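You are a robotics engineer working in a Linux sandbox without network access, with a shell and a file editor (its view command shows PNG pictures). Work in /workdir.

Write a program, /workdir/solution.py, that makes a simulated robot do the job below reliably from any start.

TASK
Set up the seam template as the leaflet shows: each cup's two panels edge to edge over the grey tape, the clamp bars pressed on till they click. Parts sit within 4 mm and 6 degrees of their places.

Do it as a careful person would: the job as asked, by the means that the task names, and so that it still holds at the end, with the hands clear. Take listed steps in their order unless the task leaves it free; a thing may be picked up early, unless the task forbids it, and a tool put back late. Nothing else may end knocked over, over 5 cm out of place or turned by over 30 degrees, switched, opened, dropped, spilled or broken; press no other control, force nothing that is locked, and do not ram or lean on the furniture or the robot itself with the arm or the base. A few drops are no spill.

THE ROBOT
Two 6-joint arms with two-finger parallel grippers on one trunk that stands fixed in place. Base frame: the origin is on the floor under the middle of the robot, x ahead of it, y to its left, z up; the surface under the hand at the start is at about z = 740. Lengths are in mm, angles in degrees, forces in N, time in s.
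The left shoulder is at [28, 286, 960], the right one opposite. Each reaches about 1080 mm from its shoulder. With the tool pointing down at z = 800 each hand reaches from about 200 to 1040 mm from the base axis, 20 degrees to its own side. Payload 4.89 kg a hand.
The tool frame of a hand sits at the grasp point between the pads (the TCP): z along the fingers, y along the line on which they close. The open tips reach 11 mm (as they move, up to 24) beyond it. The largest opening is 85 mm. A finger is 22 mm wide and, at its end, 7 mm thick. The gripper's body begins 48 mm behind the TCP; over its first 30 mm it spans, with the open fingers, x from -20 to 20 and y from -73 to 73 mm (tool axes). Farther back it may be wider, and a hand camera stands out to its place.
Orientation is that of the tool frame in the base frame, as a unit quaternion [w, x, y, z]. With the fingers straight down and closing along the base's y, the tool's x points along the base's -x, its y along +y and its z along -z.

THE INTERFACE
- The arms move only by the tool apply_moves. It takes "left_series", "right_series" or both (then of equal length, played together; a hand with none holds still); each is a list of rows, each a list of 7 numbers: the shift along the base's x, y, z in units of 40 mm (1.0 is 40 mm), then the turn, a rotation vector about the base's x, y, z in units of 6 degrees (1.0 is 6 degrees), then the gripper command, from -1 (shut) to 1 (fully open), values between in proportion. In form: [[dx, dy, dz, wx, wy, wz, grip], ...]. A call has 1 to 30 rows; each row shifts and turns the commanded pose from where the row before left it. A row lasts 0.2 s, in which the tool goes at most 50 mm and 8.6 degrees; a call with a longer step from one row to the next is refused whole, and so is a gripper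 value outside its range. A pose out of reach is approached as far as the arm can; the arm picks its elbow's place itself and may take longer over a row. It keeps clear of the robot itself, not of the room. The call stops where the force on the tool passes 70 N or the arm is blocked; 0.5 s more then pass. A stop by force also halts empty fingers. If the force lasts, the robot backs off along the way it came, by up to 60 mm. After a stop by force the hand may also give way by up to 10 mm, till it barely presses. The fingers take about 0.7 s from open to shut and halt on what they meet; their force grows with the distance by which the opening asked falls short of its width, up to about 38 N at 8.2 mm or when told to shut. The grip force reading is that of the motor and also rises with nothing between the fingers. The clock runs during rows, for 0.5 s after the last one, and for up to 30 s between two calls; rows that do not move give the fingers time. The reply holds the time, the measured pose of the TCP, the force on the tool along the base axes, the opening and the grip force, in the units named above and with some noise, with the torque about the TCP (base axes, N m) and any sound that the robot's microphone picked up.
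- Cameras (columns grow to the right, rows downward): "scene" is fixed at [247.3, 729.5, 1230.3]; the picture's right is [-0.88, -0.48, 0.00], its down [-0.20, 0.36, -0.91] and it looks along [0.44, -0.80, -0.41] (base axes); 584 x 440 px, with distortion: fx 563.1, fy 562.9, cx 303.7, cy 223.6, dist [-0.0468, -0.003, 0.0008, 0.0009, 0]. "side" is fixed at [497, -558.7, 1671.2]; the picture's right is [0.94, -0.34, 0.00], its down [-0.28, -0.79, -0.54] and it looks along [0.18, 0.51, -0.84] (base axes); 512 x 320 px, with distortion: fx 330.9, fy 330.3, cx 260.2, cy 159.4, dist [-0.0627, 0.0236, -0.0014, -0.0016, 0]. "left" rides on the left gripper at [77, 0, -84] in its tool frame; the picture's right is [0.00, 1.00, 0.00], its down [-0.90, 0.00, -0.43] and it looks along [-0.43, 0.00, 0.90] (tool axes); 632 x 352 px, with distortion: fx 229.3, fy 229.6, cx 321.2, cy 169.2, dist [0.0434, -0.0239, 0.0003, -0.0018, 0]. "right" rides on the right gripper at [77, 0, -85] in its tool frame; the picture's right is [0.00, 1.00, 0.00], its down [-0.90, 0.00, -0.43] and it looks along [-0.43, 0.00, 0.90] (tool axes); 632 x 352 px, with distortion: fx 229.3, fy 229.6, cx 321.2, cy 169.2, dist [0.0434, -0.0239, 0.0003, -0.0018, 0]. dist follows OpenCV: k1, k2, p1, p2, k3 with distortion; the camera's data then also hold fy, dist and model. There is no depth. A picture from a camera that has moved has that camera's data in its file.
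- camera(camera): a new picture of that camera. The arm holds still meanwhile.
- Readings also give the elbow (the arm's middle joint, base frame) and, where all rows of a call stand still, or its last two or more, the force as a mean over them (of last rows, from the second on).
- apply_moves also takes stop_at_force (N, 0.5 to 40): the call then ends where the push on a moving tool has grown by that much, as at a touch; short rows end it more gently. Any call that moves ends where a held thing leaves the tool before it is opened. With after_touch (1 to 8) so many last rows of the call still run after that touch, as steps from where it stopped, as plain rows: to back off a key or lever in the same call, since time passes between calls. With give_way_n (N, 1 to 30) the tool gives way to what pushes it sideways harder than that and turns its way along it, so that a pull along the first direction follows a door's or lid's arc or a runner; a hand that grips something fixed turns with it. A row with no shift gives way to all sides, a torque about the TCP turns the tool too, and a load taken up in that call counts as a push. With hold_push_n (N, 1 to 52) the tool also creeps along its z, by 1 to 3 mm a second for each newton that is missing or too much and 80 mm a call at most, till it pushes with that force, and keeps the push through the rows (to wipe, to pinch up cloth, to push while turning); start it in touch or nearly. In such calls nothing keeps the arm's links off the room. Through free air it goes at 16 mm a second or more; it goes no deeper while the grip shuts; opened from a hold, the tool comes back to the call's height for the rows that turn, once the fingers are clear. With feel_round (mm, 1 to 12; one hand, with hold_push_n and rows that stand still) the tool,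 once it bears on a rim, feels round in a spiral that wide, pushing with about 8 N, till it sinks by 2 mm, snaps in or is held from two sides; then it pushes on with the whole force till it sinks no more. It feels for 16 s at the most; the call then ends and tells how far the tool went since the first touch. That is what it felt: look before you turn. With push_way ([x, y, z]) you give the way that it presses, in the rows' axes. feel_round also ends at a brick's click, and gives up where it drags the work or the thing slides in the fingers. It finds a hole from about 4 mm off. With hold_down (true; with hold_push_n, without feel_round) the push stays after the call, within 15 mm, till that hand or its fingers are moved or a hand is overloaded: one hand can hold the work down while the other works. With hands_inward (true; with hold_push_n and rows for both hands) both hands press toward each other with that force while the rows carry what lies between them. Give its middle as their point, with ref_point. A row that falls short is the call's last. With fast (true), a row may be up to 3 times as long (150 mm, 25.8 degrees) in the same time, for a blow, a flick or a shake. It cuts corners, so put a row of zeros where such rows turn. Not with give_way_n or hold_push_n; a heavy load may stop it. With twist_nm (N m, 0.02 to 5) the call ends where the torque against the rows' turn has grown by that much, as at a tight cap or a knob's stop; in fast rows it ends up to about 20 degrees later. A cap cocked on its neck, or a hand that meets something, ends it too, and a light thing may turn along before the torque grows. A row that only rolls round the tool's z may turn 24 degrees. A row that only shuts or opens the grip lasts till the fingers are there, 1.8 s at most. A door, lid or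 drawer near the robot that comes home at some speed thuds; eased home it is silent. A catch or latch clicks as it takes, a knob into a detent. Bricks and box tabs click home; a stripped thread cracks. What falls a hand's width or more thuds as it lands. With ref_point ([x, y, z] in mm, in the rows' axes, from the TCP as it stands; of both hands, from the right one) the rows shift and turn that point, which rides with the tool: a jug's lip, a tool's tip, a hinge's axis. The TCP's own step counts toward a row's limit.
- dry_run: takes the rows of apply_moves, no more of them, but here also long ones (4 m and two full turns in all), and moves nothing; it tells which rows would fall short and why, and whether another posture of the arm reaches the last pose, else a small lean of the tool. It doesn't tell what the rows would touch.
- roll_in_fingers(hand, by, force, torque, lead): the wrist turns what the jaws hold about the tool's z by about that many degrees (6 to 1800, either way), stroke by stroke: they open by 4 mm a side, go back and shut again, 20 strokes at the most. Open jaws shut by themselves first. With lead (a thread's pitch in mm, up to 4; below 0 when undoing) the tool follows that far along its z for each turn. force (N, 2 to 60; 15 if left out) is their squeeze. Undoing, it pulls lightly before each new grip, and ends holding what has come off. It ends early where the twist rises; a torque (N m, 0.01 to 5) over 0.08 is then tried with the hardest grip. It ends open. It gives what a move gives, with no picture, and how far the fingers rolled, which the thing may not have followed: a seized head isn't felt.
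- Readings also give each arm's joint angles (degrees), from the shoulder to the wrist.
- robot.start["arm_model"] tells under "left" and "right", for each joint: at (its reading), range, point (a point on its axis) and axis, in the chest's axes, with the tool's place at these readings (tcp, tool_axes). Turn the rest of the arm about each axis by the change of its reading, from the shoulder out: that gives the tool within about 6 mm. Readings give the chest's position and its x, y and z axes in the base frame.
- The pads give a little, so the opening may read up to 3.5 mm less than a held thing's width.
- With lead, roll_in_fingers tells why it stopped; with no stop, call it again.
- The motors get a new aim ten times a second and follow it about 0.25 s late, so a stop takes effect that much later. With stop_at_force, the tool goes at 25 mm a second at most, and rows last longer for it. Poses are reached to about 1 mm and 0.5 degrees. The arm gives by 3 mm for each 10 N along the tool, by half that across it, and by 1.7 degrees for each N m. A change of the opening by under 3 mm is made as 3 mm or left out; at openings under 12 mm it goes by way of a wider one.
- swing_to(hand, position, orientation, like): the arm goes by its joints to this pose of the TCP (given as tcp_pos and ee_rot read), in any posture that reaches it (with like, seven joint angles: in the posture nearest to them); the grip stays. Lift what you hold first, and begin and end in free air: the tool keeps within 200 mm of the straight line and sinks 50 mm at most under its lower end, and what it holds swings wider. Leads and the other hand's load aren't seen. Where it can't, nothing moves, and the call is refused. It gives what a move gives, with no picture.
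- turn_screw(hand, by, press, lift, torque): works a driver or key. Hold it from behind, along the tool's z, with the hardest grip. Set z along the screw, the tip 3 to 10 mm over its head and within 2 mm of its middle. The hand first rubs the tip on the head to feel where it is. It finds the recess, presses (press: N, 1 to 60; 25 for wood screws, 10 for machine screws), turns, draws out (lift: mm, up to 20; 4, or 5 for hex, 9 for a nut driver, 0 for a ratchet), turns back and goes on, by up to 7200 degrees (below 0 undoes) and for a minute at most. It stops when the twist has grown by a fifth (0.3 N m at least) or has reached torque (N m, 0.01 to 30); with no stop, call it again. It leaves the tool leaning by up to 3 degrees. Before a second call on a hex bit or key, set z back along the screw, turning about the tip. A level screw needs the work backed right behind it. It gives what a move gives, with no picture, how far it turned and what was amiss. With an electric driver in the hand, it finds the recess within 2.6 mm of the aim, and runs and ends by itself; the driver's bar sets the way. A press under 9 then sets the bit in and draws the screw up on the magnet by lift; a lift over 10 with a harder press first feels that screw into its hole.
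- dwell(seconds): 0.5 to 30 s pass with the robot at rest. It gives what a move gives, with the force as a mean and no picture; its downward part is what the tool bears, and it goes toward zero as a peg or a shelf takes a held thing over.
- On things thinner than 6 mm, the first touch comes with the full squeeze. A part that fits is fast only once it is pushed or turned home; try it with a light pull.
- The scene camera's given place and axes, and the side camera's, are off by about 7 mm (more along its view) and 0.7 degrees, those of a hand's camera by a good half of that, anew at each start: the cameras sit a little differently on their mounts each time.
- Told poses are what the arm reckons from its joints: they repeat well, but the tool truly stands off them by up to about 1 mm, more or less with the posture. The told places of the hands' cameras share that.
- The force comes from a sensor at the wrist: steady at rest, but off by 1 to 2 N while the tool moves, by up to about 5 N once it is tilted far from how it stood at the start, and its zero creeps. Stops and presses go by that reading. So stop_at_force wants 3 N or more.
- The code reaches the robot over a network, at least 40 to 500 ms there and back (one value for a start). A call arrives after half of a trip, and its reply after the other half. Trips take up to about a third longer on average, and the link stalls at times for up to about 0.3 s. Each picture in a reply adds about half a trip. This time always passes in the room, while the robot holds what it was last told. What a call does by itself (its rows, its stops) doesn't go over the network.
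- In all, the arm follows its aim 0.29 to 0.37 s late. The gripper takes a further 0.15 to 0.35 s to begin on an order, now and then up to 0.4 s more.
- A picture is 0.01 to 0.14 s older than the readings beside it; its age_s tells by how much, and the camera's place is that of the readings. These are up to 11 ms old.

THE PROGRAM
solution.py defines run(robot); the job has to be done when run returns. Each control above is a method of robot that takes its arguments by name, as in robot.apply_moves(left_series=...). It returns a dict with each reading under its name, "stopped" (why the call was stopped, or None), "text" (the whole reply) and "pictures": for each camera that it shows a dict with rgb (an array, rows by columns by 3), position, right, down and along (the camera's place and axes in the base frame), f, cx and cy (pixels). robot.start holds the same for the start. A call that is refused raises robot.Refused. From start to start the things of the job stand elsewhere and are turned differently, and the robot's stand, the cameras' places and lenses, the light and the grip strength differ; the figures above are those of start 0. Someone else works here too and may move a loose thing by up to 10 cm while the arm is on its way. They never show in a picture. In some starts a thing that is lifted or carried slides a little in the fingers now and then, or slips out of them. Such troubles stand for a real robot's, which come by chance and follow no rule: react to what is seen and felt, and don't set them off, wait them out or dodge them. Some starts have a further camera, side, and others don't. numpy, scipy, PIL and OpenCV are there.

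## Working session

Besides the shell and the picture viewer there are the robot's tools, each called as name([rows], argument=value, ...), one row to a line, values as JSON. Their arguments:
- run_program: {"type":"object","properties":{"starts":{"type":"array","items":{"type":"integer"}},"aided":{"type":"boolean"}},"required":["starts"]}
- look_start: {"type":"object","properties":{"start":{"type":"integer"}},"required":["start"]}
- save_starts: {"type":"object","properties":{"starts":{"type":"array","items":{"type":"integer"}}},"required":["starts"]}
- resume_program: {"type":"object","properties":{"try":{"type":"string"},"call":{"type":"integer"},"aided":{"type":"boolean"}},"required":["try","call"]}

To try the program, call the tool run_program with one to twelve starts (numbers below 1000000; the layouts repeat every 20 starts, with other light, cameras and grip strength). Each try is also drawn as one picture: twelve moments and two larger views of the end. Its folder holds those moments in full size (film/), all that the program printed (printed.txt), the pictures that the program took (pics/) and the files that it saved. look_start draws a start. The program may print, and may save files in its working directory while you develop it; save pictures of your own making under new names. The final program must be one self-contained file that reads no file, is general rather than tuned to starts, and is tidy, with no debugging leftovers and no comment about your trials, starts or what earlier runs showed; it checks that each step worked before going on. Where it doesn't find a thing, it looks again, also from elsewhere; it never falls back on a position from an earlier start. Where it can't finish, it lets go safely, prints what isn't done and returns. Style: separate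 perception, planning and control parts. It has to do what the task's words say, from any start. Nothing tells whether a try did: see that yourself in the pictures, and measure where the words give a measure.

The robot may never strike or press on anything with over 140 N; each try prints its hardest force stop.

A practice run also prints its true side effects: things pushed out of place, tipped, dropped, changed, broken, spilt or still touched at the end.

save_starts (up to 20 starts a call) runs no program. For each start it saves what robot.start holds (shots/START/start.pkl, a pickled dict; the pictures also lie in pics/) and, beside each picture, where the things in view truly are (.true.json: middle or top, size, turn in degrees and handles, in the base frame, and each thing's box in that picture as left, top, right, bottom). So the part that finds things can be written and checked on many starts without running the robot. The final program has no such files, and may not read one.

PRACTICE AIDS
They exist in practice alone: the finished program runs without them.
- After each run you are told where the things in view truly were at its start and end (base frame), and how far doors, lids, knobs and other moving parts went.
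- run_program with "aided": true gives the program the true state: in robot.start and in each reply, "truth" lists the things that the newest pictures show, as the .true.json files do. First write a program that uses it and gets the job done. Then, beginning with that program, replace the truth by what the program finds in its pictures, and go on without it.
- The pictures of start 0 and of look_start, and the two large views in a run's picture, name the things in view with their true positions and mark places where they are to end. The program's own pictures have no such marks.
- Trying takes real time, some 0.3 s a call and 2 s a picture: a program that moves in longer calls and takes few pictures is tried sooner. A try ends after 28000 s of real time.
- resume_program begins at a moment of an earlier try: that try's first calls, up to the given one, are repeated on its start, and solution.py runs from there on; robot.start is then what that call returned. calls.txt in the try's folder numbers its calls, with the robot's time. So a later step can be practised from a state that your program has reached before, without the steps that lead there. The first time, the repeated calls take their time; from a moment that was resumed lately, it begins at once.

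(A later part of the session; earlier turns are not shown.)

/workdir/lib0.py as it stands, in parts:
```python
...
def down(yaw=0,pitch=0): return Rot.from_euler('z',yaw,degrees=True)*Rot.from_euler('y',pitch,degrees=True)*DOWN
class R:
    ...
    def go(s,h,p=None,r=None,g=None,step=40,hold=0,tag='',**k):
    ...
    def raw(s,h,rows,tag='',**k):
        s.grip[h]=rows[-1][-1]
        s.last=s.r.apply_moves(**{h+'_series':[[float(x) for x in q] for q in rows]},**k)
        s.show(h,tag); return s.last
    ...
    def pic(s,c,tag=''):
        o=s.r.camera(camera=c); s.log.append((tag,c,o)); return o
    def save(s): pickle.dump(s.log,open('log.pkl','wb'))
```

View /workdir/tmp/a.png

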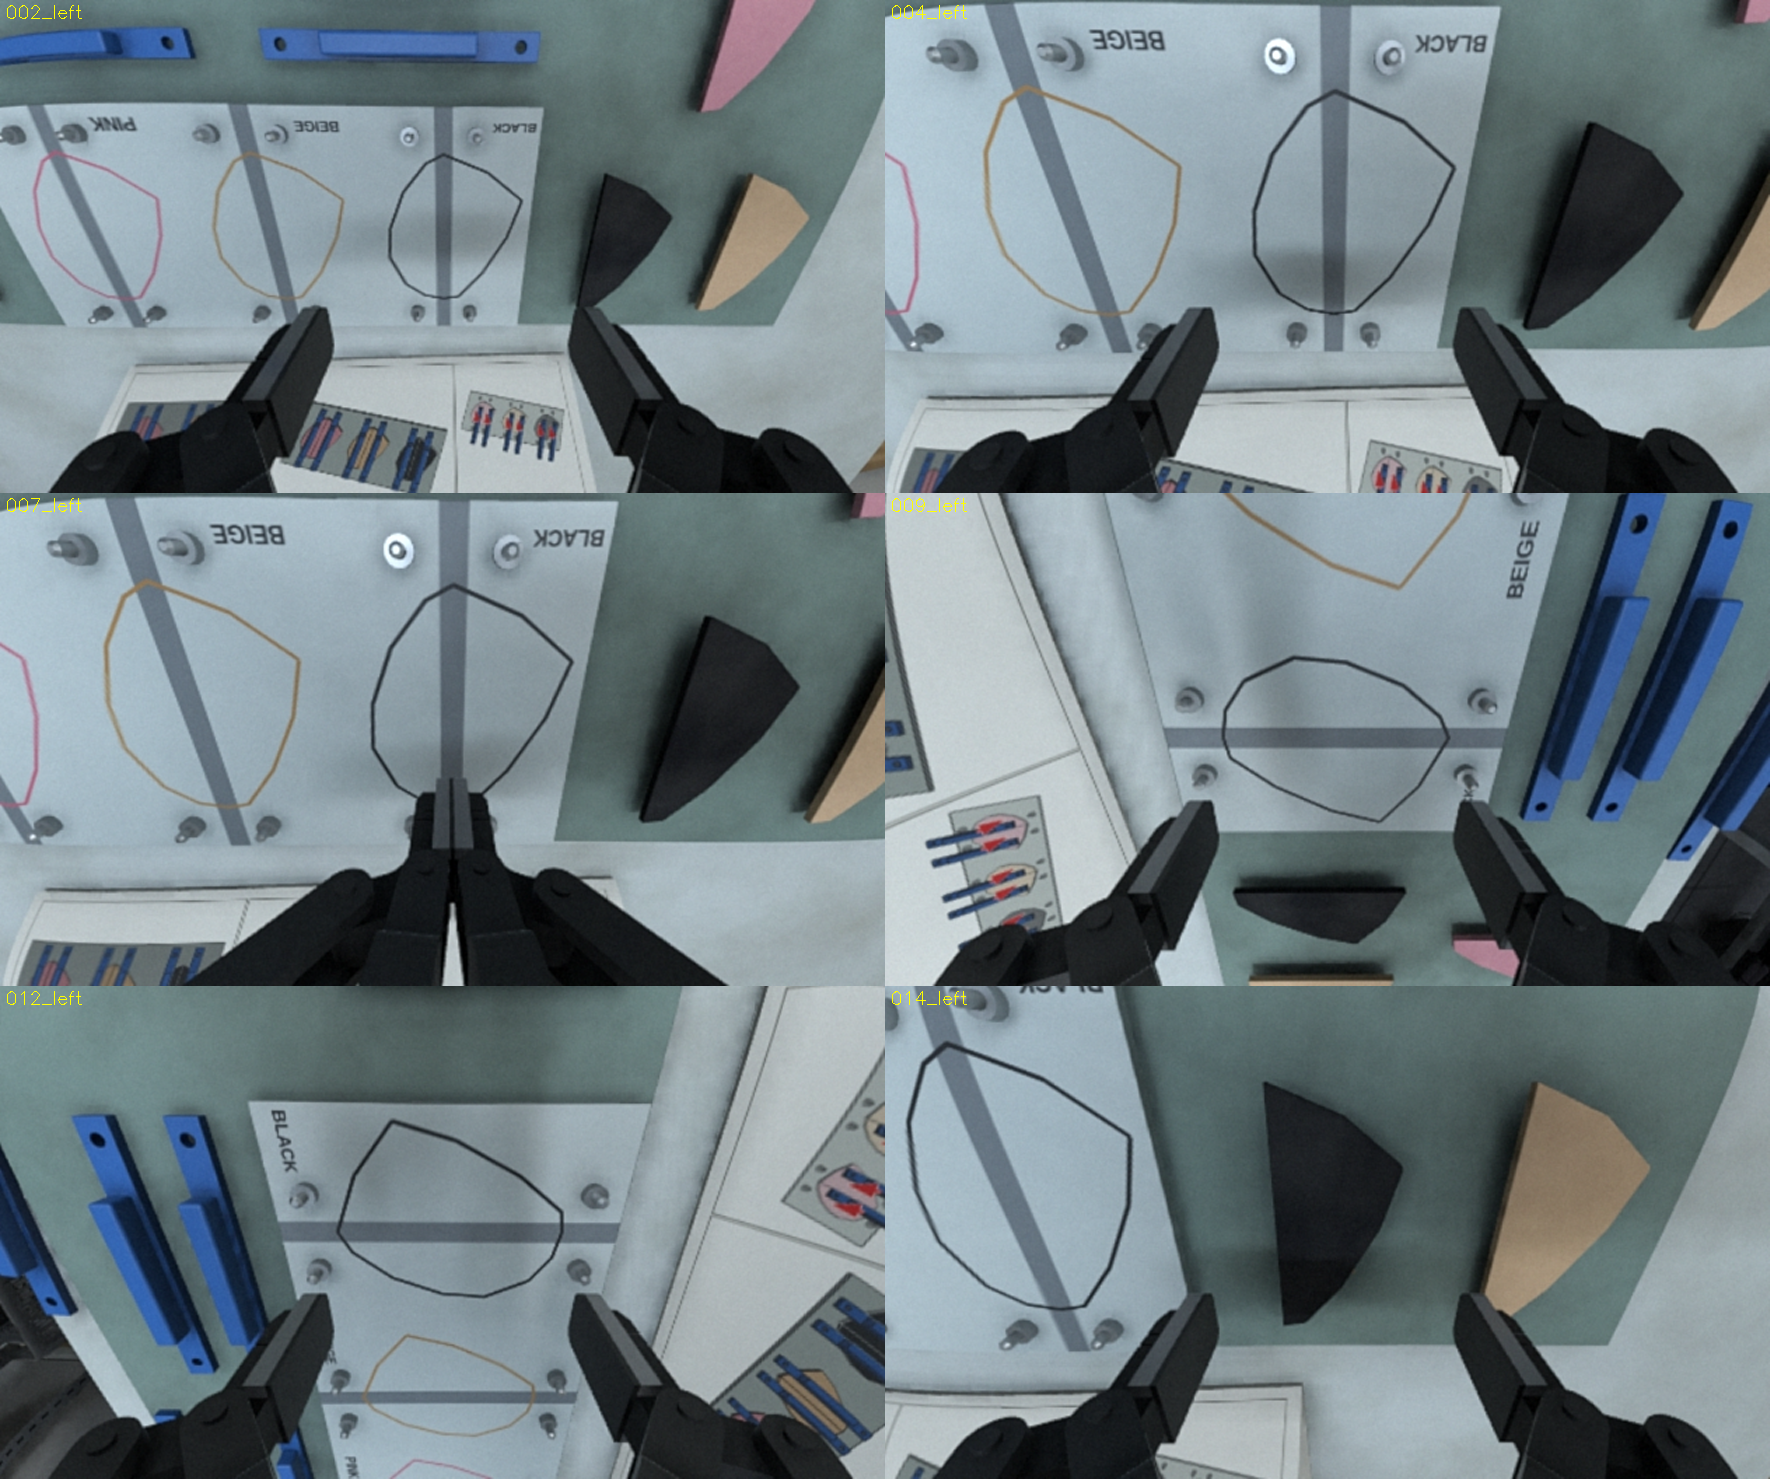

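View /workdir/tmp/b.png

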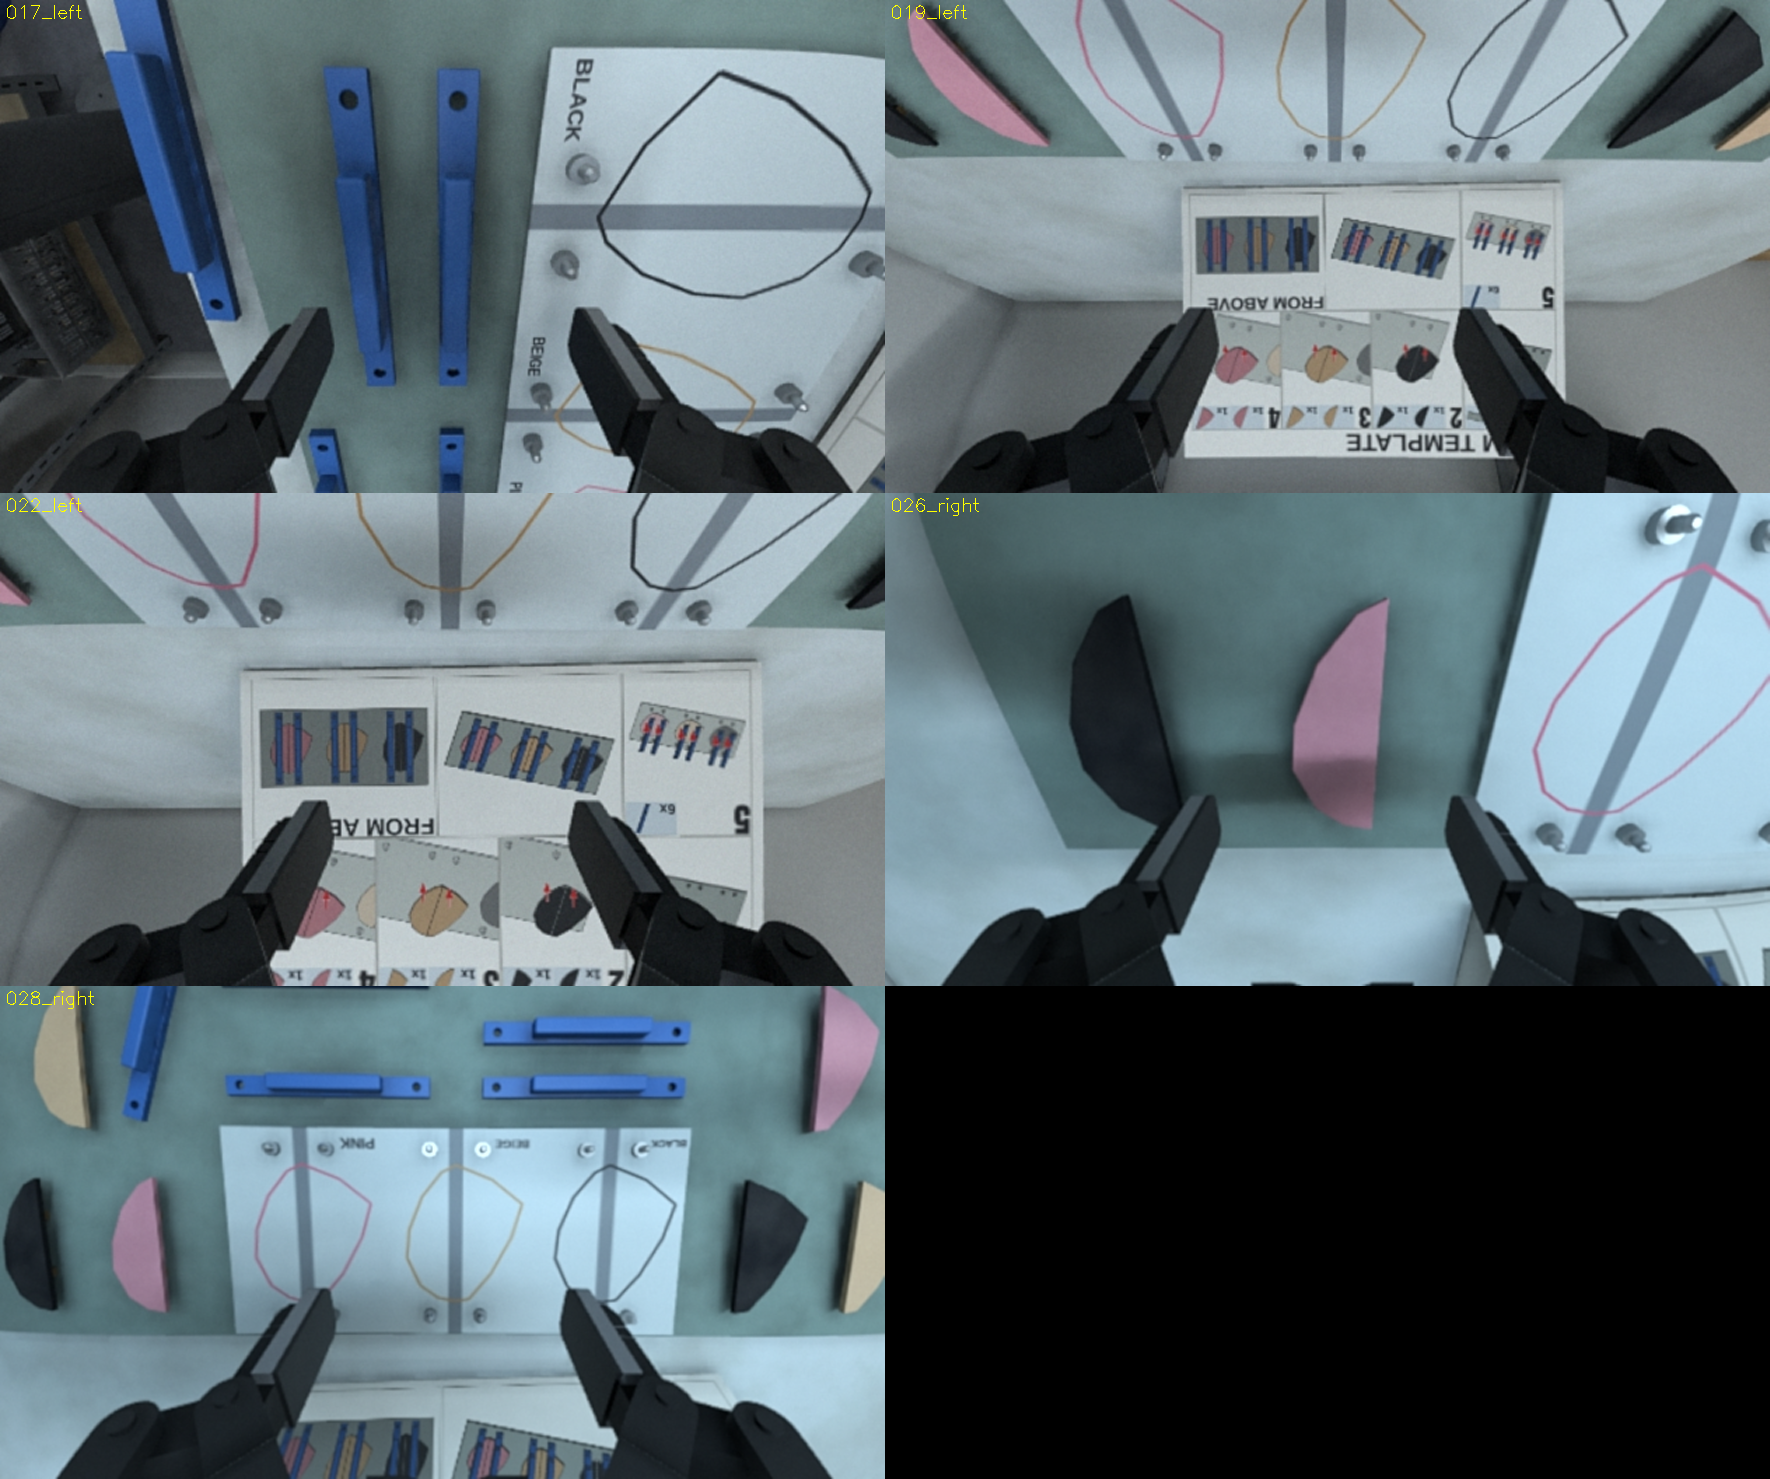

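```bash
cd /workdir; cat > vis0.py <<'EOF'
import numpy as np, cv2, pickle
def proj(c,P):
    P=np.asarray(P,float); d=P-c['position']
    z=d@c['along']; x=d@c['right']/z; y=d@c['down']/z
    k1,k2,p1,p2,k3=c['dist']; r2=x*x+y*y; k=1+k1*r2+k2*r2*r2+k3*r2**3
    u=x*k+2*p1*x*y+p2*(r2+2*x*x); v=y*k+p1*(r2+2*y*y)+2*p2*x*y
    uv=np.stack([c['f']*u+c['cx'],c['fy']*v+c['cy']],-1)
    uv[(z<=0)|(r2>2.9)]=-100
    return uv
def ortho(c,x0,x1,y0,y1,z,s=3):
    # rows: x decreasing (far at top), cols: y decreasing
    xs=np.arange(x1,x0,-1/s); ys=np.arange(y1,y0,-1/s)
    X,Y=np.meshgrid(xs,ys,indexing='ij')
    uv=proj(c,np.stack([X,Y,X*0+z],-1)).astype(np.float32)
    im=cv2.remap(c['rgb'],uv[...,0],uv[...,1],cv2.INTER_CUBIC)[:,:,::-1].copy()
    for x in range(int(np.ceil(x0/20))*20,int(x1),20):
        r=int(round((x1-x)*s)); cv2.line(im,(0,r),(8,r),(0,255,255)); cv2.putText(im,str(x),(9,r+4),0,.35,(0,255,255))
    for y in range(int(np.ceil(y0/20))*20,int(y1),20):
        r=int(round((y1-y)*s)); cv2.line(im,(r,0),(r,8),(0,255,255)); cv2.putText(im,str(y),(r-10,18),0,.35,(0,255,255))
    return im
EOF
python3 -c "
from vis0 import *
L=pickle.load(open('runs/003_start0/log.pkl','rb'))
P=[o['pictures'][c] for t,c,o in L]
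for p in P: print({k:v for k,v in p.items() if k in('position','right','down','along')})
ims=[ortho(P[i],680,890,0,180,754,3) for i in (0,1,3,4)]
ims+=[ortho(P[i],680,890,0,180,754,3) for i in (6,10)]
cv2.imwrite('tmp/a.png',np.vstack([np.hstack(ims[:3]),np.hstack(ims[3:])]))
"
```

```text
{'position': array([683.4,  89.1, 984.5]), 'right': array([-6.e-04,  1.e+00,  1.e-04]), 'down': array([9.029e-01, 5.000e-04, 4.300e-01]), 'along': array([ 4.300e-01,  4.000e-04, -9.029e-01])}
{'position': array([724.1,  85.4, 913.9]), 'right': array([-5.e-04,  1.e+00, -1.e-04]), 'down': array([9.029e-01, 6.000e-04, 4.298e-01]), 'along': array([ 4.298e-01,  1.000e-04, -9.029e-01])}
{'position': array([723.5,  84.2, 914.3]), 'right': array([-7.e-04,  1.e+00,  0.e+00]), 'down': array([9.027e-01, 5.000e-04, 4.302e-01]), 'along': array([ 4.302e-01,  2.000e-04, -9.027e-01])}
{'position': array([785.9,   8.6, 913.9]), 'right': array([-1.e+00,  1.e-04,  6.e-04]), 'down': array([4.000e-04, 9.019e-01, 4.320e-01]), 'along': array([-6.000e-04,  4.320e-01, -9.019e-01])}
{'position': array([786. , 162.6, 914.3]), 'right': array([ 1.e+00, -4.e-04, -4.e-03]), 'down': array([ 0.0013, -0.9016,  0.4324]), 'along': array([-0.0038, -0.4324, -0.9016])}
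{'position': array([734.4, 224.4, 893.8]), 'right': array([0.0019, 1.    , 0.    ]), 'down': array([ 0.9026, -0.0017,  0.4305]), 'along': array([ 4.305e-01, -8.000e-04, -9.026e-01])}
{'position': array([659.4, 136.1, 894.1]), 'right': array([1.    , 0.0029, 0.0029]), 'down': array([ 0.0014, -0.9044,  0.4266]), 'along': array([ 0.0038, -0.4266, -0.9044])}
{'position': array([638.3, -45.2, 974.9]), 'right': array([ 1.3e-03,  1.0e+00, -3.0e-04]), 'down': array([ 4.886e-01, -4.000e-04,  8.725e-01]), 'along': array([ 0.8725, -0.0013, -0.4886])}
{'position': array([719.6, -45.6, 924.6]), 'right': array([-6.0e-04,  1.0e+00,  2.3e-03]), 'down': array([ 0.4926, -0.0018,  0.8703]), 'along': array([ 0.8703,  0.0017, -0.4926])}
{'position': array([ 732.4, -314.1,  894.7]), 'right': array([-0.0014,  1.    ,  0.001 ]), 'down': array([9.037e-01, 8.000e-04, 4.281e-01]), 'along': array([ 0.4281,  0.0015, -0.9037])}
{'position': array([ 744.9,  -49.1, 1032.6]), 'right': array([-1.0e-04,  1.0e+00, -2.2e-03]), 'down': array([9.938e-01, 4.000e-04, 1.109e-01]), 'along': array([ 0.1109, -0.0021, -0.9939])}
```

View /workdir/tmp/a.png

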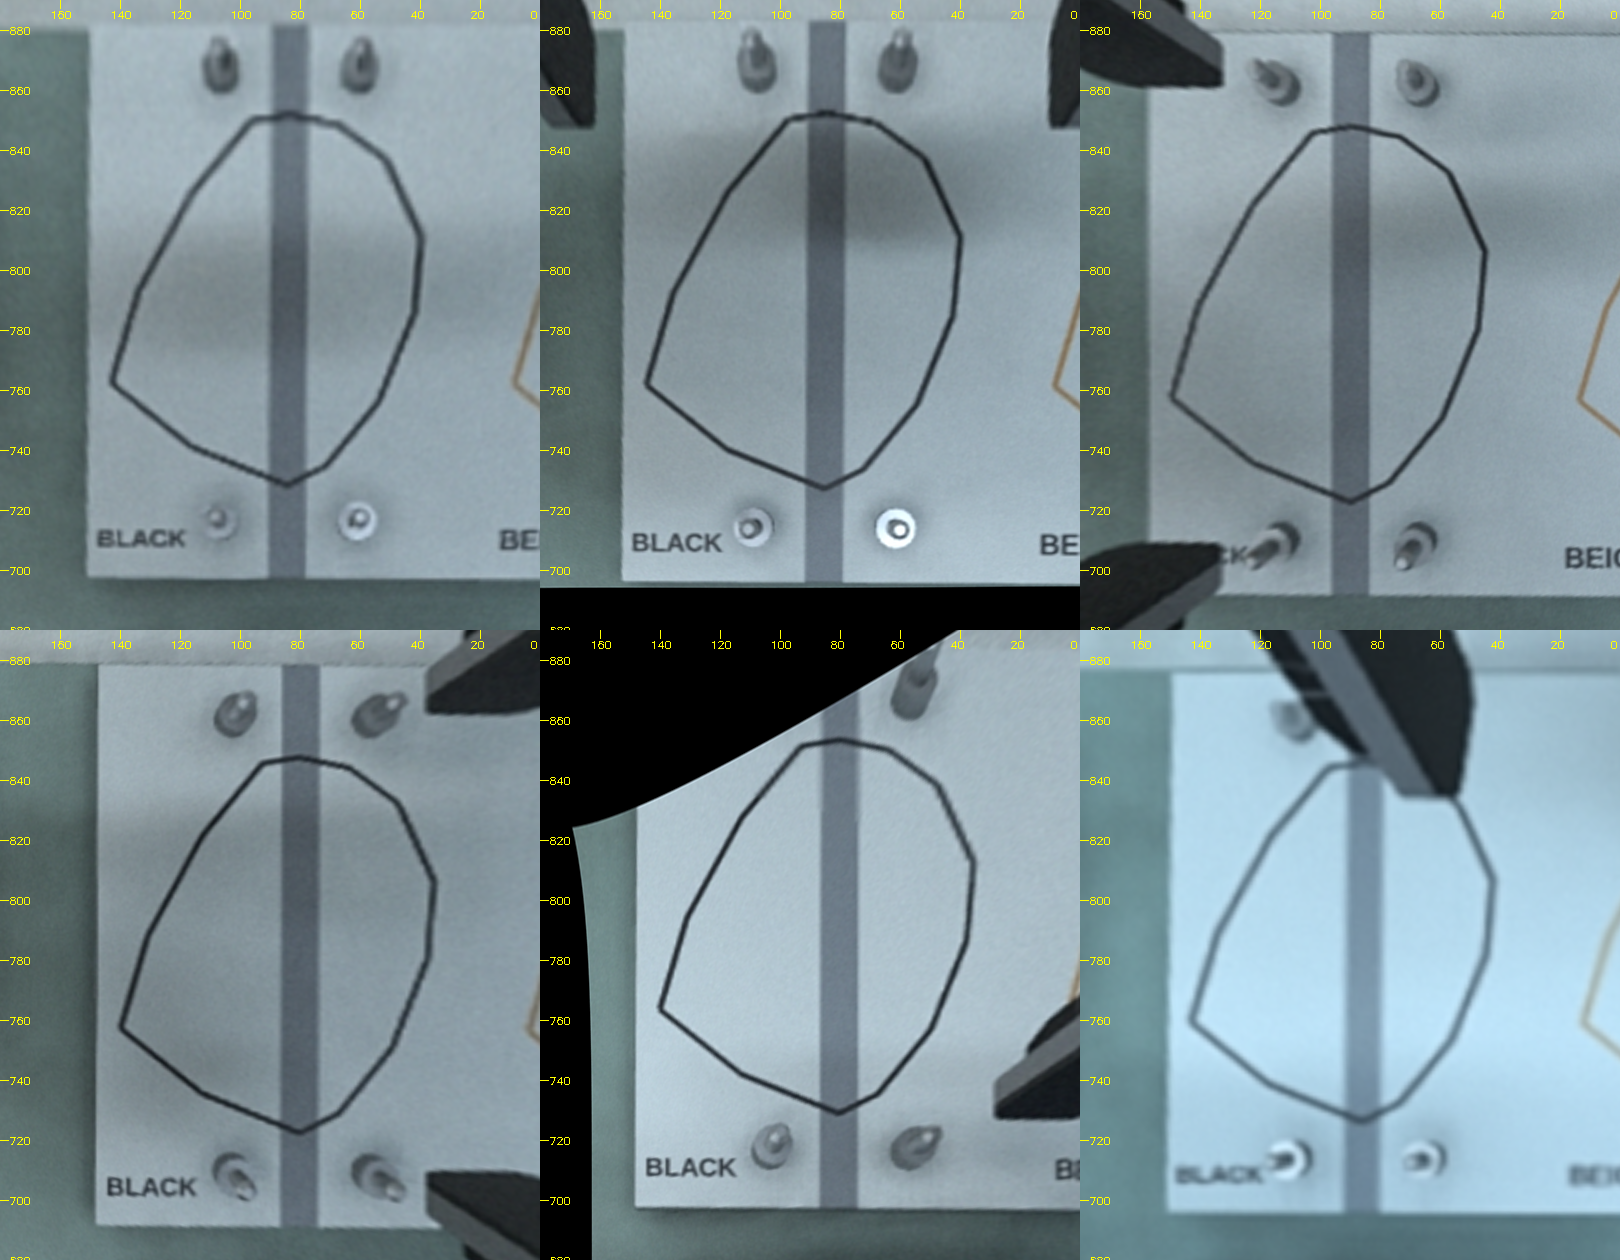

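```bash
cd /workdir; cat > meas1.py <<'EOF'
from vis0 import *
from scipy.optimize import least_squares
from scipy.spatial.transform import Rotation as Rot
from scipy.ndimage import map_coordinates, gaussian_filter1d
L=pickle.load(open('runs/003_start0/log.pkl','rb'))
V=[(c,o['pictures'][c]) for t,c,o in L]
def corr(p,e):
    R=np.stack([p['right'],p['down'],p['along']],1)
    q=dict(p); q['position']=p['position']+R@e[:3]; R=R@Rot.from_rotvec(np.radians(e[3:])).as_matrix()
    q['right'],q['down'],q['along']=R.T; return q
OUT=np.array([(852,85),(850,97),(826,117),(793,135),(762,144),(740,117),(727,85),(733,72),(755,55),(785,42),(811,40),(837,51),(849,68)],float)-[790,85]
def unpack(x): return x[:6],x[6:12],x[12:16],x[16:42].reshape(-1,2),x[42],x[43],x[44:].reshape(-1,3)
def segs(x):
    eL,eR,T,O,tw,pitch,_=unpack(x); S=[]
    for k in (-1,0,1):
        o=np.array([0,pitch*k])
        for i in range(len(O)): S.append((O[i]+o,O[(i+1)%len(O)]+o,'r'))
        S.append((o+[-88,tw],o+[88,tw],'e')); S.append((o+[88,-tw],o+[-88,-tw],'e'))
    S+=[(np.array(a,float),np.array(b,float),'e') for a,b in [((-90,-195),(-90,195)),((-90,195),(60,195)),((60,-195),(-90,-195))]]
    A=np.array([s[0] for s in S]);B=np.array([s[1] for s in S]); return A,B,[s[2] for s in S]
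def world(x,P):
    T=x[12:16]; c,s=np.cos(np.radians(T[3])),np.sin(np.radians(T[3]))
    return np.c_[T[0]+c*P[:,0]-s*P[:,1],T[1]+s*P[:,0]+c*P[:,1],T[2]+0*P[:,0]]
def cam(x,i):
    c,p=V[i]; q=corr(p,x[:6] if c=='left' else x[6:12]); q['position']=q['position']+x[44+3*i:47+3*i]; return q
def measure(x,rng):
    A,B,K=segs(x); M=[]
    for i in range(len(V)):
        q=cam(x,i); g=cv2.GaussianBlur(q['rgb'].astype(np.float32)[...,1:].mean(2),(0,0),.7)
        fing=cv2.dilate((cv2.morphologyEx((g<60).astype(np.uint8),cv2.MORPH_OPEN,np.ones((6,6)))),np.ones((13,13)))
        si=[];ts=[]
        for j in range(len(A)):
            n=max(2,int(np.linalg.norm(B[j]-A[j])/4)); si+=[j]*n; ts+=list(np.linspace(.2,.8,n) if K[j]=='r' else np.linspace(0,1,n))
        si=np.array(si);ts=np.array(ts); P=A[si]+(B-A)[si]*ts[:,None]
        uv=proj(q,world(x,P)); d=proj(q,world(x,P+(B-A)[si]*1e-3))-uv; d/=np.linalg.norm(d,axis=1)[:,None]+1e-12; n=np.c_[-d[:,1],d[:,0]]
        ok=(uv[:,0]>30)&(uv[:,0]<600)&(uv[:,1]>8)&(uv[:,1]<340)
        s=np.arange(-rng-3,rng+3.01,.25); S=uv[:,None]+n[:,None]*s[None,:,None]
        pr=map_coordinates(g,[S[...,1],S[...,0]],order=3,mode='nearest')
        ok&=map_coordinates(fing,[uv[:,1],uv[:,0]],order=0)==0
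        isr=np.array(K)[si]=='r'
        rs=np.where(isr[:,None],gaussian_filter1d(pr,4,axis=1,order=2)*4,np.abs(gaussian_filter1d(pr,2,axis=1,order=1)))[:,12:-12]; s=s[12:-12]
        k=rs.argmax(1); ok&=(k>0)&(k<len(s)-1)&(rs.max(1)>1.2); k=k.clip(1,len(s)-2); a=np.arange(len(k))
        off=s[k]+.25*.5*(rs[a,k-1]-rs[a,k+1])/(rs[a,k-1]-2*rs[a,k]+rs[a,k+1]-1e-9)
        M.append((si[ok],ts[ok],(uv+n*off[:,None])[ok],n[ok]))
    return M
def res(x,M,sv,free):
    A,B,K=segs(x); r=[]
    for i,(si,ts,uv,n) in enumerate(M):
        r.append(((proj(cam(x,i),world(x,A[si]+(B-A)[si]*ts[:,None]))-uv)*n).sum(1))
    r.append(x[44:]/sv); r.append((x[:12])/np.array([4,4,4,.4,.4,.4]*2)*.3); r.append((x[16:42]-OUT.ravel())*(0.01 if free else 1))
    return np.concatenate(r)
x=np.r_[0,-4.5,-1,0,0,0,np.zeros(6),785,-45,754,0,OUT.ravel(),6,130,np.zeros(3*len(V))]
for it,rng in enumerate((6,4,3,2,1.5,1.5)):
    M=measure(x,rng); x=least_squares(res,x,args=(M,.5,it>0),loss='soft_l1',f_scale=.4,max_nfev=15).x
    r=res(x,M,.5,1); print(rng,[len(m[0]) for m in M],np.median(abs(r)))
np.set_printoptions(precision=2,suppress=True)
for a in unpack(x): print(a)
pickle.dump([cam(x,i) for i in range(len(V))],open('tmp/cams.pkl','wb'))
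EOF
time python3 meas1.py
```

```text
6 [532, 255, 227, 246, 434, 77, 276, 427, 205, 130, 623] 0.10447204224734574
4 [591, 361, 329, 257, 412, 168, 307, 416, 214, 164, 618] 0.07973876722589271
3 [582, 358, 324, 256, 409, 165, 306, 415, 211, 164, 614] 0.07849677356007792
2 [583, 357, 324, 254, 407, 166, 306, 414, 212, 165, 613] 0.07818438352480245
1.5 [583, 358, 324, 255, 405, 167, 308, 414, 212, 165, 614] 0.07844827433781532
1.5 [583, 358, 324, 255, 405, 167, 308, 414, 212, 165, 614] 0.07856398687611527
[-1.41 -3.32  4.24  0.11  0.48 -0.23]
[-1.06 -3.46  0.05 -0.67  0.1  -0.27]
[785.58 -45.24 755.22   0.07]
[[ 59.93  -0.39]
 [ 57.86  12.25]
 [ 34.69  31.38]
 [  2.5   48.68]
 [-27.03  57.22]
 [-47.59  31.15]
 [-59.97  -0.06]
 [-53.59 -12.43]
 [-32.88 -29.16]
 [ -4.41 -40.48]
 [ 20.49 -42.67]
 [ 45.47 -31.13]
 [ 56.62 -15.63]]
6.045231366445306
130.21362957097355
[[-0.08  0.23  0.06]
 [-0.14  0.11 -0.23]
 [-0.03 -0.19  0.2 ]
 [ 0.16 -0.01  0.04]
 [ 0.13 -0.03 -0.02]
 [ 0.11  0.03 -0.26]
 [-0.1  -0.07 -0.1 ]
 [ 0.02 -0.07  0.37]
 [-0.09  0.03 -0.01]
 [ 0.07 -0.4  -0.22]
 [-0.02  0.39  0.26]]
real	0m7.922s
user	0m10.963s
sys	0m0.196s
```

```bash
cd /workdir; python3 -c "
from vis0 import *
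P=pickle.load(open('tmp/cams.pkl','rb'))
W=np.array([(58,0),(56,12),(33,30),(2,47),(-26,55),(-46,30),(-58,0)],float)
S=np.array([(-58,0),(-52,-12),(-31,-28),(-4,-39),(20,-41),(44,-30),(55,-15),(58,0)],float)
s=6
def o(i,cx,cy,z,poly=None,w=40):
    im=ortho(P[i],cx-70,cx+70,cy-w,cy+w,z,s)
    if poly is not None:
        for p in poly: cv2.circle(im,(int(round((cy+w-p[1])*s)),int(round((cx+70-p[0])*s))),2,(0,0,255),-1)
    return im
a=[o(5,795,225,761,W+[795.5,225-27.5]),o(5,795,325,761,W+[795.5,325-27.5]),o(9,795,-315,761,S+[795.5,-315+20.5]),o(9,795,-415,761,S+[795.5,-415+20.5])]
cv2.imwrite('tmp/a.png',np.hstack(a))
b=[ortho(P[6],600,685,-30,150,z,6) for z in (753,767)]
c=[cv2.resize(P[i]['rgb'][y:y+60,x:x+90,::-1],None,fx=6,fy=6,interpolation=cv2.INTER_CUBIC) for i,x,y in ((1,20,10),(3,400,110),(8,270,60),(8,120,60))]
cv2.imwrite('tmp/b.png',np.vstack(b+[np.hstack(c[:2]),np.hstack(c[2:])]))
"
```

```text
(no output)
```

View /workdir/tmp/a.png

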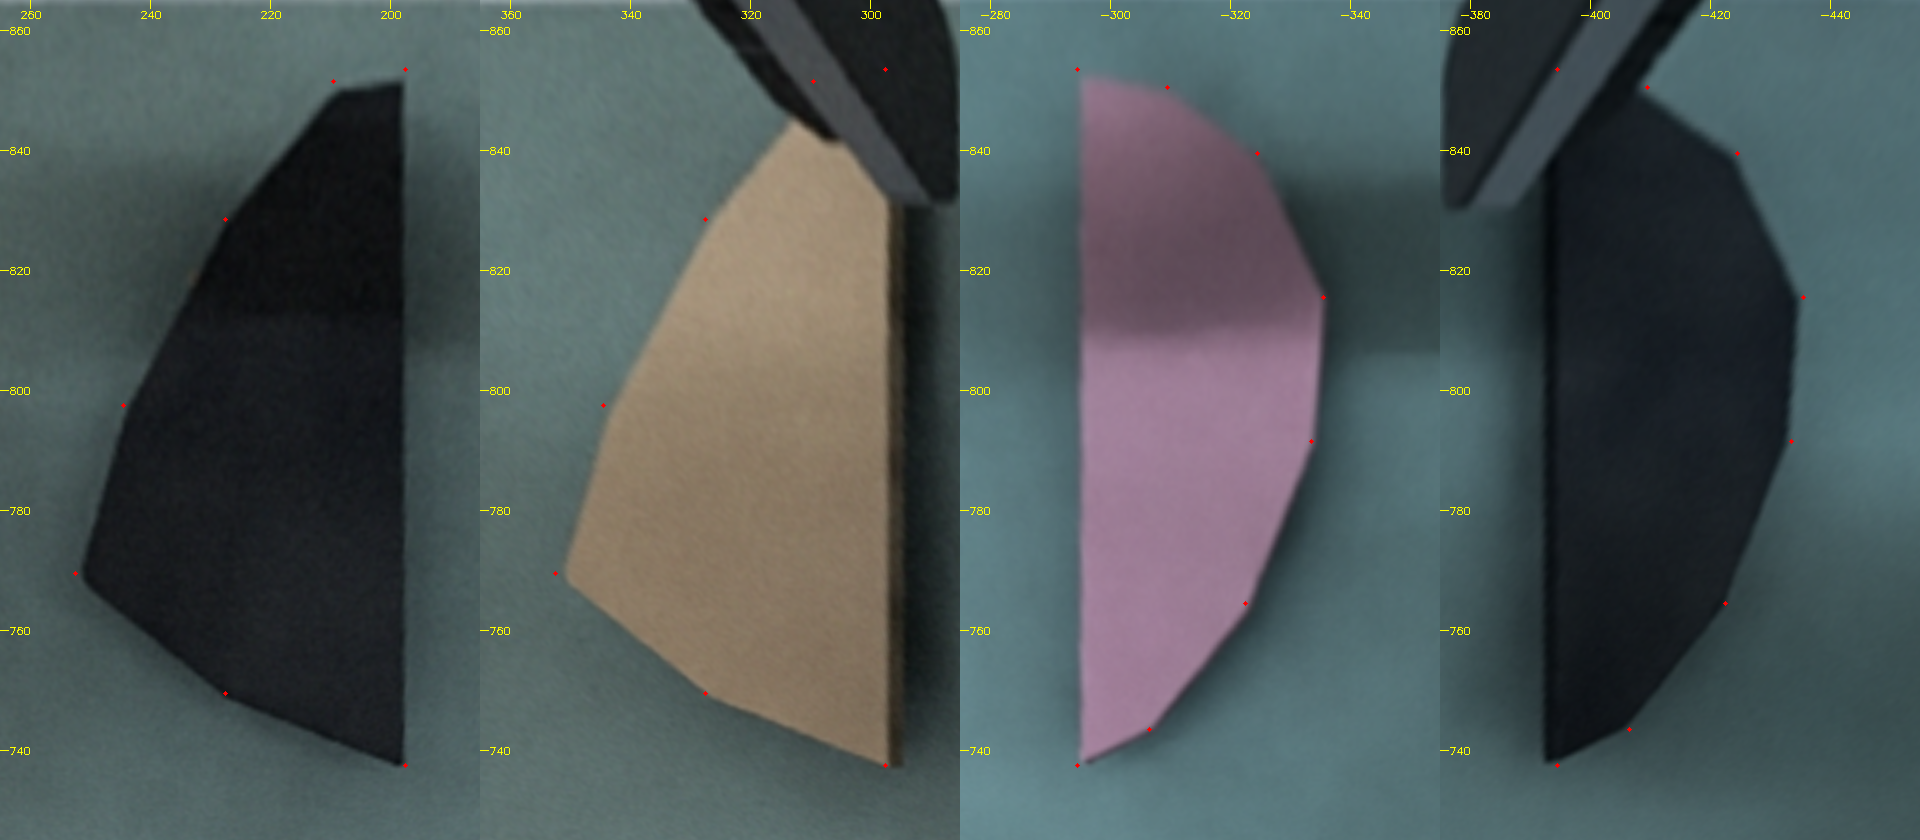

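View /workdir/tmp/b.png

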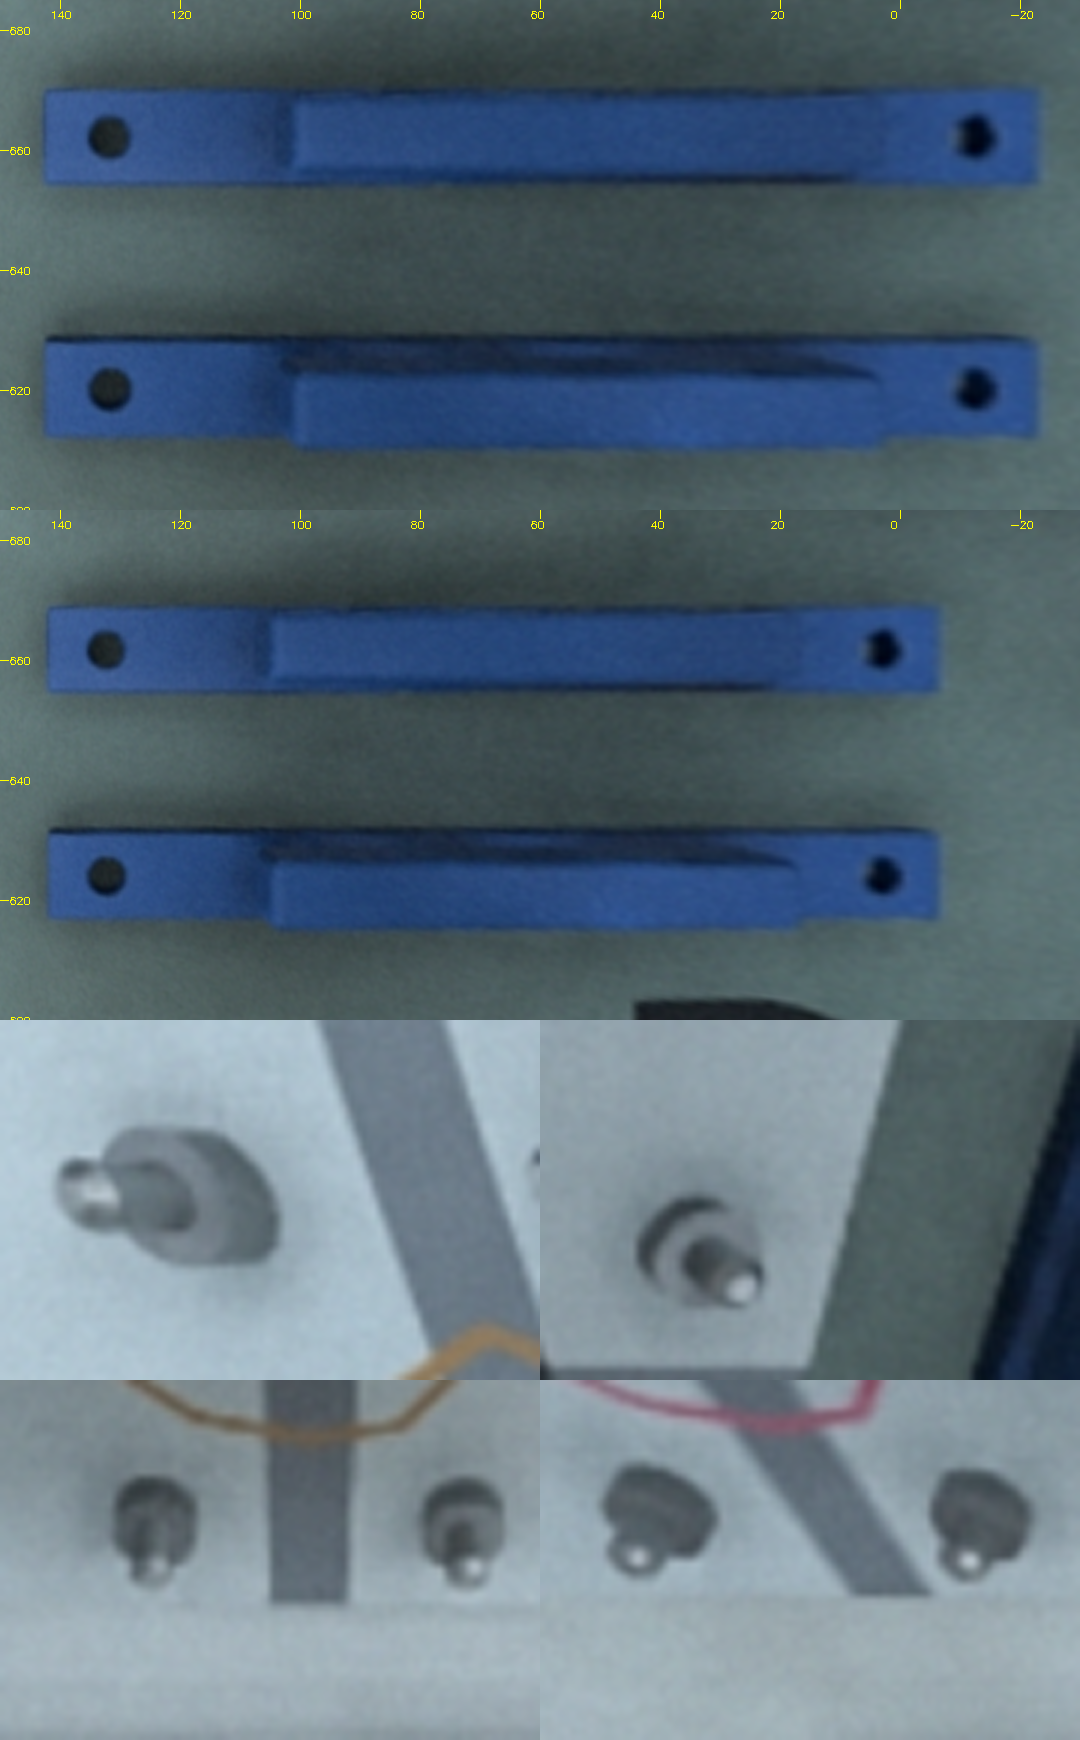

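```bash
cd /workdir; cat lib0.py > solution.py; cat >> solution.py <<'EOF'

def G(w): return w/42.5-1
def run(robot):
    r=R(robot)
    h='left'
    r.go(h,[715,330,800],down(0))
    # repeated null moves: drift test
    for i in range(3): r.raw(h,[[0]*6+[1]],'null')
    r.go(h,[640,375,800],down(90))
    r.go(h,[640,355,800],down(90))
    for w in (85,70,55,41,25,12,0):
        r.go(h,[640,355,778],down(90),g=G(w),hold=5,tag=f'w{w}')
        o=r.go(h,[640,355,755],down(90),step=1,stop_at_force=4,tag='touch')
        if w==85: print(o['text'])
        r.raw(h,[[0]*6+[G(w)]]*3,'still')
    r.go(h,[640,355,820],down(90))
    r.go(h,[785,85,820],down(0))
    r.go(h,[785,85,785],down(0),hold=2)
    r.go(h,[785,85,765],down(0),step=1,stop_at_force=4,tag='touchT')
    r.raw(h,[[0]*6+[G(0)]]*3,'still')
    r.go(h,[785,85,820],down(0))
    r.go(h,[773,225,810],down(0),g=G(72),hold=3); r.pic(h,'wide')
    r.go(h,[773,225,773],down(0),step=10,hold=2); r.pic(h,'wide');r.pic('scene','wide')
    r.raw(h,[[0]*6+[G(51)]],'grip'); r.pic(h,'wide')
    r.raw(h,[[0]*6+[G(51)]]*3,'grip')
    r.go(h,[773,225,800],down(0),step=10,hold=2); print(r.pic(h,'wide')['truth'][0]);r.pic('scene','wide')
    r.raw(h,[[0]*6+[G(47)]]*4,'grip'); print(r.pic(h,'wide')['truth'][0])
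    r.raw(h,[[0]*6+[G(0)]]*4,'grip'); print(r.pic(h,'wide')['truth'][0])
    r.go(h,[763,112.5,800],down(0),step=20,hold=2); print(r.pic(h,'wide')['truth'][0]);r.pic('scene','wide')
    r.go(h,[763,112.5,777],down(0),step=10,hold=2)
    r.go(h,[763,112.5,765],down(0),step=1,stop_at_force=3); print(r.pic(h,'wide')['truth'][0]);r.pic('scene','wide')
    r.raw(h,[[0]*6+[G(62)]],'open'); print(r.pic(h,'wide')['truth'][0])
    r.go(h,[763,112.5,820],down(0),step=10,hold=2); print(r.pic(h,'wide')['truth'][0]);r.pic('scene','wide')
    r.save()
EOF
```

```text
(no output)
```

run_program(starts=[0], aided=true)

```text
start 0: the program ran to its end; ended at 101 s after 60 calls; force stops 0; side effects: none; picture: runs/004_start0/film.png
truly, at the start (base frame, mm): wide cup panel middle [795.0, 225.0, 758.0], turned -90.0 degrees; slim cup panel middle [795.0, -415.0, 758.0], turned -90.0 degrees; wide cup panel middle [795.0, 325.0, 758.0], turned -90.0 degrees; slim cup panel middle [640.0, -365.0, 758.0], turned -90.0 degrees; wide cup panel middle [640.0, 275.0, 758.0], turned -90.0 degrees; slim cup panel middle [795.0, -315.0, 758.0], turned -90.0 degrees; clamp bar middle [662.0, 60.0, 757.0], turned 0.0 degrees; clamp bar middle [662.0, -150.0, 757.0], turned 0.0 degrees; clamp bar middle [620.0, 60.0, 757.0], turned 0.0 degrees; clamp bar middle [610.0, -286.0, 757.0], turned -108.0 degrees; clamp bar middle [541.0, 102.0, 749.0], turned 176.0 degrees; clamp bar middle [578.0, -150.0, 757.0], turned 0.0 degrees; seam template board middle [720.0, -45.0, 748.0], turned -90.0 degrees; seam template middle [785.0, -45.0, 759.0], turned -90.0 degrees
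truly, at the end (base frame, mm): wide cup panel middle [785.0, 113.0, 758.0], turned -90.0 degrees; slim cup panel middle [795.0, -415.0, 758.0], turned -90.0 degrees; wide cup panel middle [795.0, 325.0, 758.0], turned -90.0 degrees; slim cup panel middle [640.0, -365.0, 758.0], turned -90.0 degrees; wide cup panel middle [640.0, 275.0, 758.0], turned -90.0 degrees; slim cup panel middle [795.0, -315.0, 758.0], turned -90.0 degrees; clamp bar middle [662.0, 60.0, 757.0], turned 0.0 degrees; clamp bar middle [662.0, -150.0, 757.0], turned 0.0 degrees; clamp bar middle [620.0, 60.0, 757.0], turned 0.0 degrees; clamp bar middle [610.0, -286.0, 757.0], turned -108.0 degrees; clamp bar middle [541.0, 102.0, 749.0], turned 176.0 degrees; clamp bar middle [578.0, -150.0, 757.0], turned 0.0 degrees; seam template middle [785.0, -45.0, 759.0], turned -90.0 degrees; seam template board middle [720.0, -45.0, 748.0], turned -90.0 degrees; seam template leaflet middle [1021.0, -3.0, 873.0], turned -88.0 degrees
ne at [772.8, 224.8, 772.8] [0.002, 0.0, 1.0, 0.0] F [-0.2, 0.0, 0.0] T [-0.03, -0.02, 0.01] gap 54.4 10.5 stop None []
 left t 83.0 want [773 225 800] at [772.7, 225.0, 799.7] [0.001, 0.0, 1.0, 0.0] F [-0.4, 0.0, -0.2] T [-0.01, -0.06, -0.01] gap 54.4 10.8 stop None []
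{'name': 'wide cup panel', 'centre': [795.0, 225.0, 785.0], 'size': [55.0, 116.0, 5.0], 'yaw': -90.0, 'tilt': 0, 'foot_top_z': [783.0, 788.0]}
grip left t 85.8 want None at [772.8, 225.0, 799.6] [-0.001, 0.0, 1.0, 0.004] F [-0.5, 0.2, -0.4] T [-0.05, -0.06, -0.03] gap 54.4 22.8 stop None []
{'name': 'wide cup panel', 'centre': [795.0, 225.0, 785.0], 'size': [55.0, 116.0, 5.0], 'yaw': -90.0, 'tilt': 0, 'foot_top_z': [783.0, 788.0]}
grip left t 87.9 want None at [772.8, 224.9, 799.7] [-0.001, 0.0, 1.0, 0.004] F [-0.5, 0.0, -0.3] T [-0.02, -0.06, -0.02] gap 54.4 36.9 stop None []
{'name': 'wide cup panel', 'centre': [795.0, 225.0, 785.0], 'size': [55.0, 116.0, 5.0], 'yaw': -90.0, 'tilt': 0, 'foot_top_z': [782.0, 788.0]}
 left t 90.8 want [763.  112.5 800. ] at [763.5, 113.4, 800.2] [0.0, 0.0, 1.0, -0.004] F [-0.2, 0.3, -0.2] T [-0.06, -0.03, 0.02] gap 54.4 36.8 stop None []
{'name': 'wide cup panel', 'centre': [785.0, 113.0, 786.0], 'size': [55.0, 116.0, 5.0], 'yaw': -90.0, 'tilt': 1, 'foot_top_z': [783.0, 789.0]}
 left t 93.6 want [763.  112.5 777. ] at [762.9, 112.4, 776.5] [0.002, 0.0, 1.0, 0.001] F [-0.4, 0.3, 0.1] T [-0.06, -0.05, 0.02] gap 54.4 37.3 stop None []
 left t 95.1 want [763.  112.5 765. ] at [762.9, 112.4, 776.5] [0.002, 0.0, 1.0, 0.001] F [-0.3, 0.2, 0.9] T [-0.07, -0.04, 0.03] gap 54.4 36.8 stop stopped in row 4 (left hand): the force on the tool changed by as much as was asked; the commanded pose now lies on the row's line, as far along as the tool got []
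{'name': 'wide cup panel', 'centre': [785.0, 113.0, 762.0], 'size': [55.0, 116.0, 5.0], 'yaw': -90.0, 'tilt': 0, 'foot_top_z': [759.0, 765.0]}
open left t 97.5 want None at [762.9, 112.4, 776.5] [0.002, 0.0, 1.0, 0.001] F [-0.1, 0.4, 0.1] T [-0.07, -0.02, 0.02] gap 61.9 0.0 stop None []
{'name': 'wide cup panel', 'centre': [785.0, 113.0, 758.0], 'size': [55.0, 116.0, 5.0], 'yaw': -90.0, 'tilt': 0, 'foot_top_z': [756.0, 761.0]}
 left t 100.2 want [763.  112.5 820. ] at [762.9, 112.1, 820.1] [-0.002, 0.0, 1.0, -0.001] F [-0.3, -0.1, -0.7] T [0.0, -0.04, 0.0] gap 61.9 0.0 stop None []
{'name': 'wide cup panel', 'centre': [785.0, 113.0, 758.0], 'size': [55.0, 116.0, 5.0], 'yaw': -90.0, 'tilt': 0, 'foot_top_z': [756.0, 761.0]}
```

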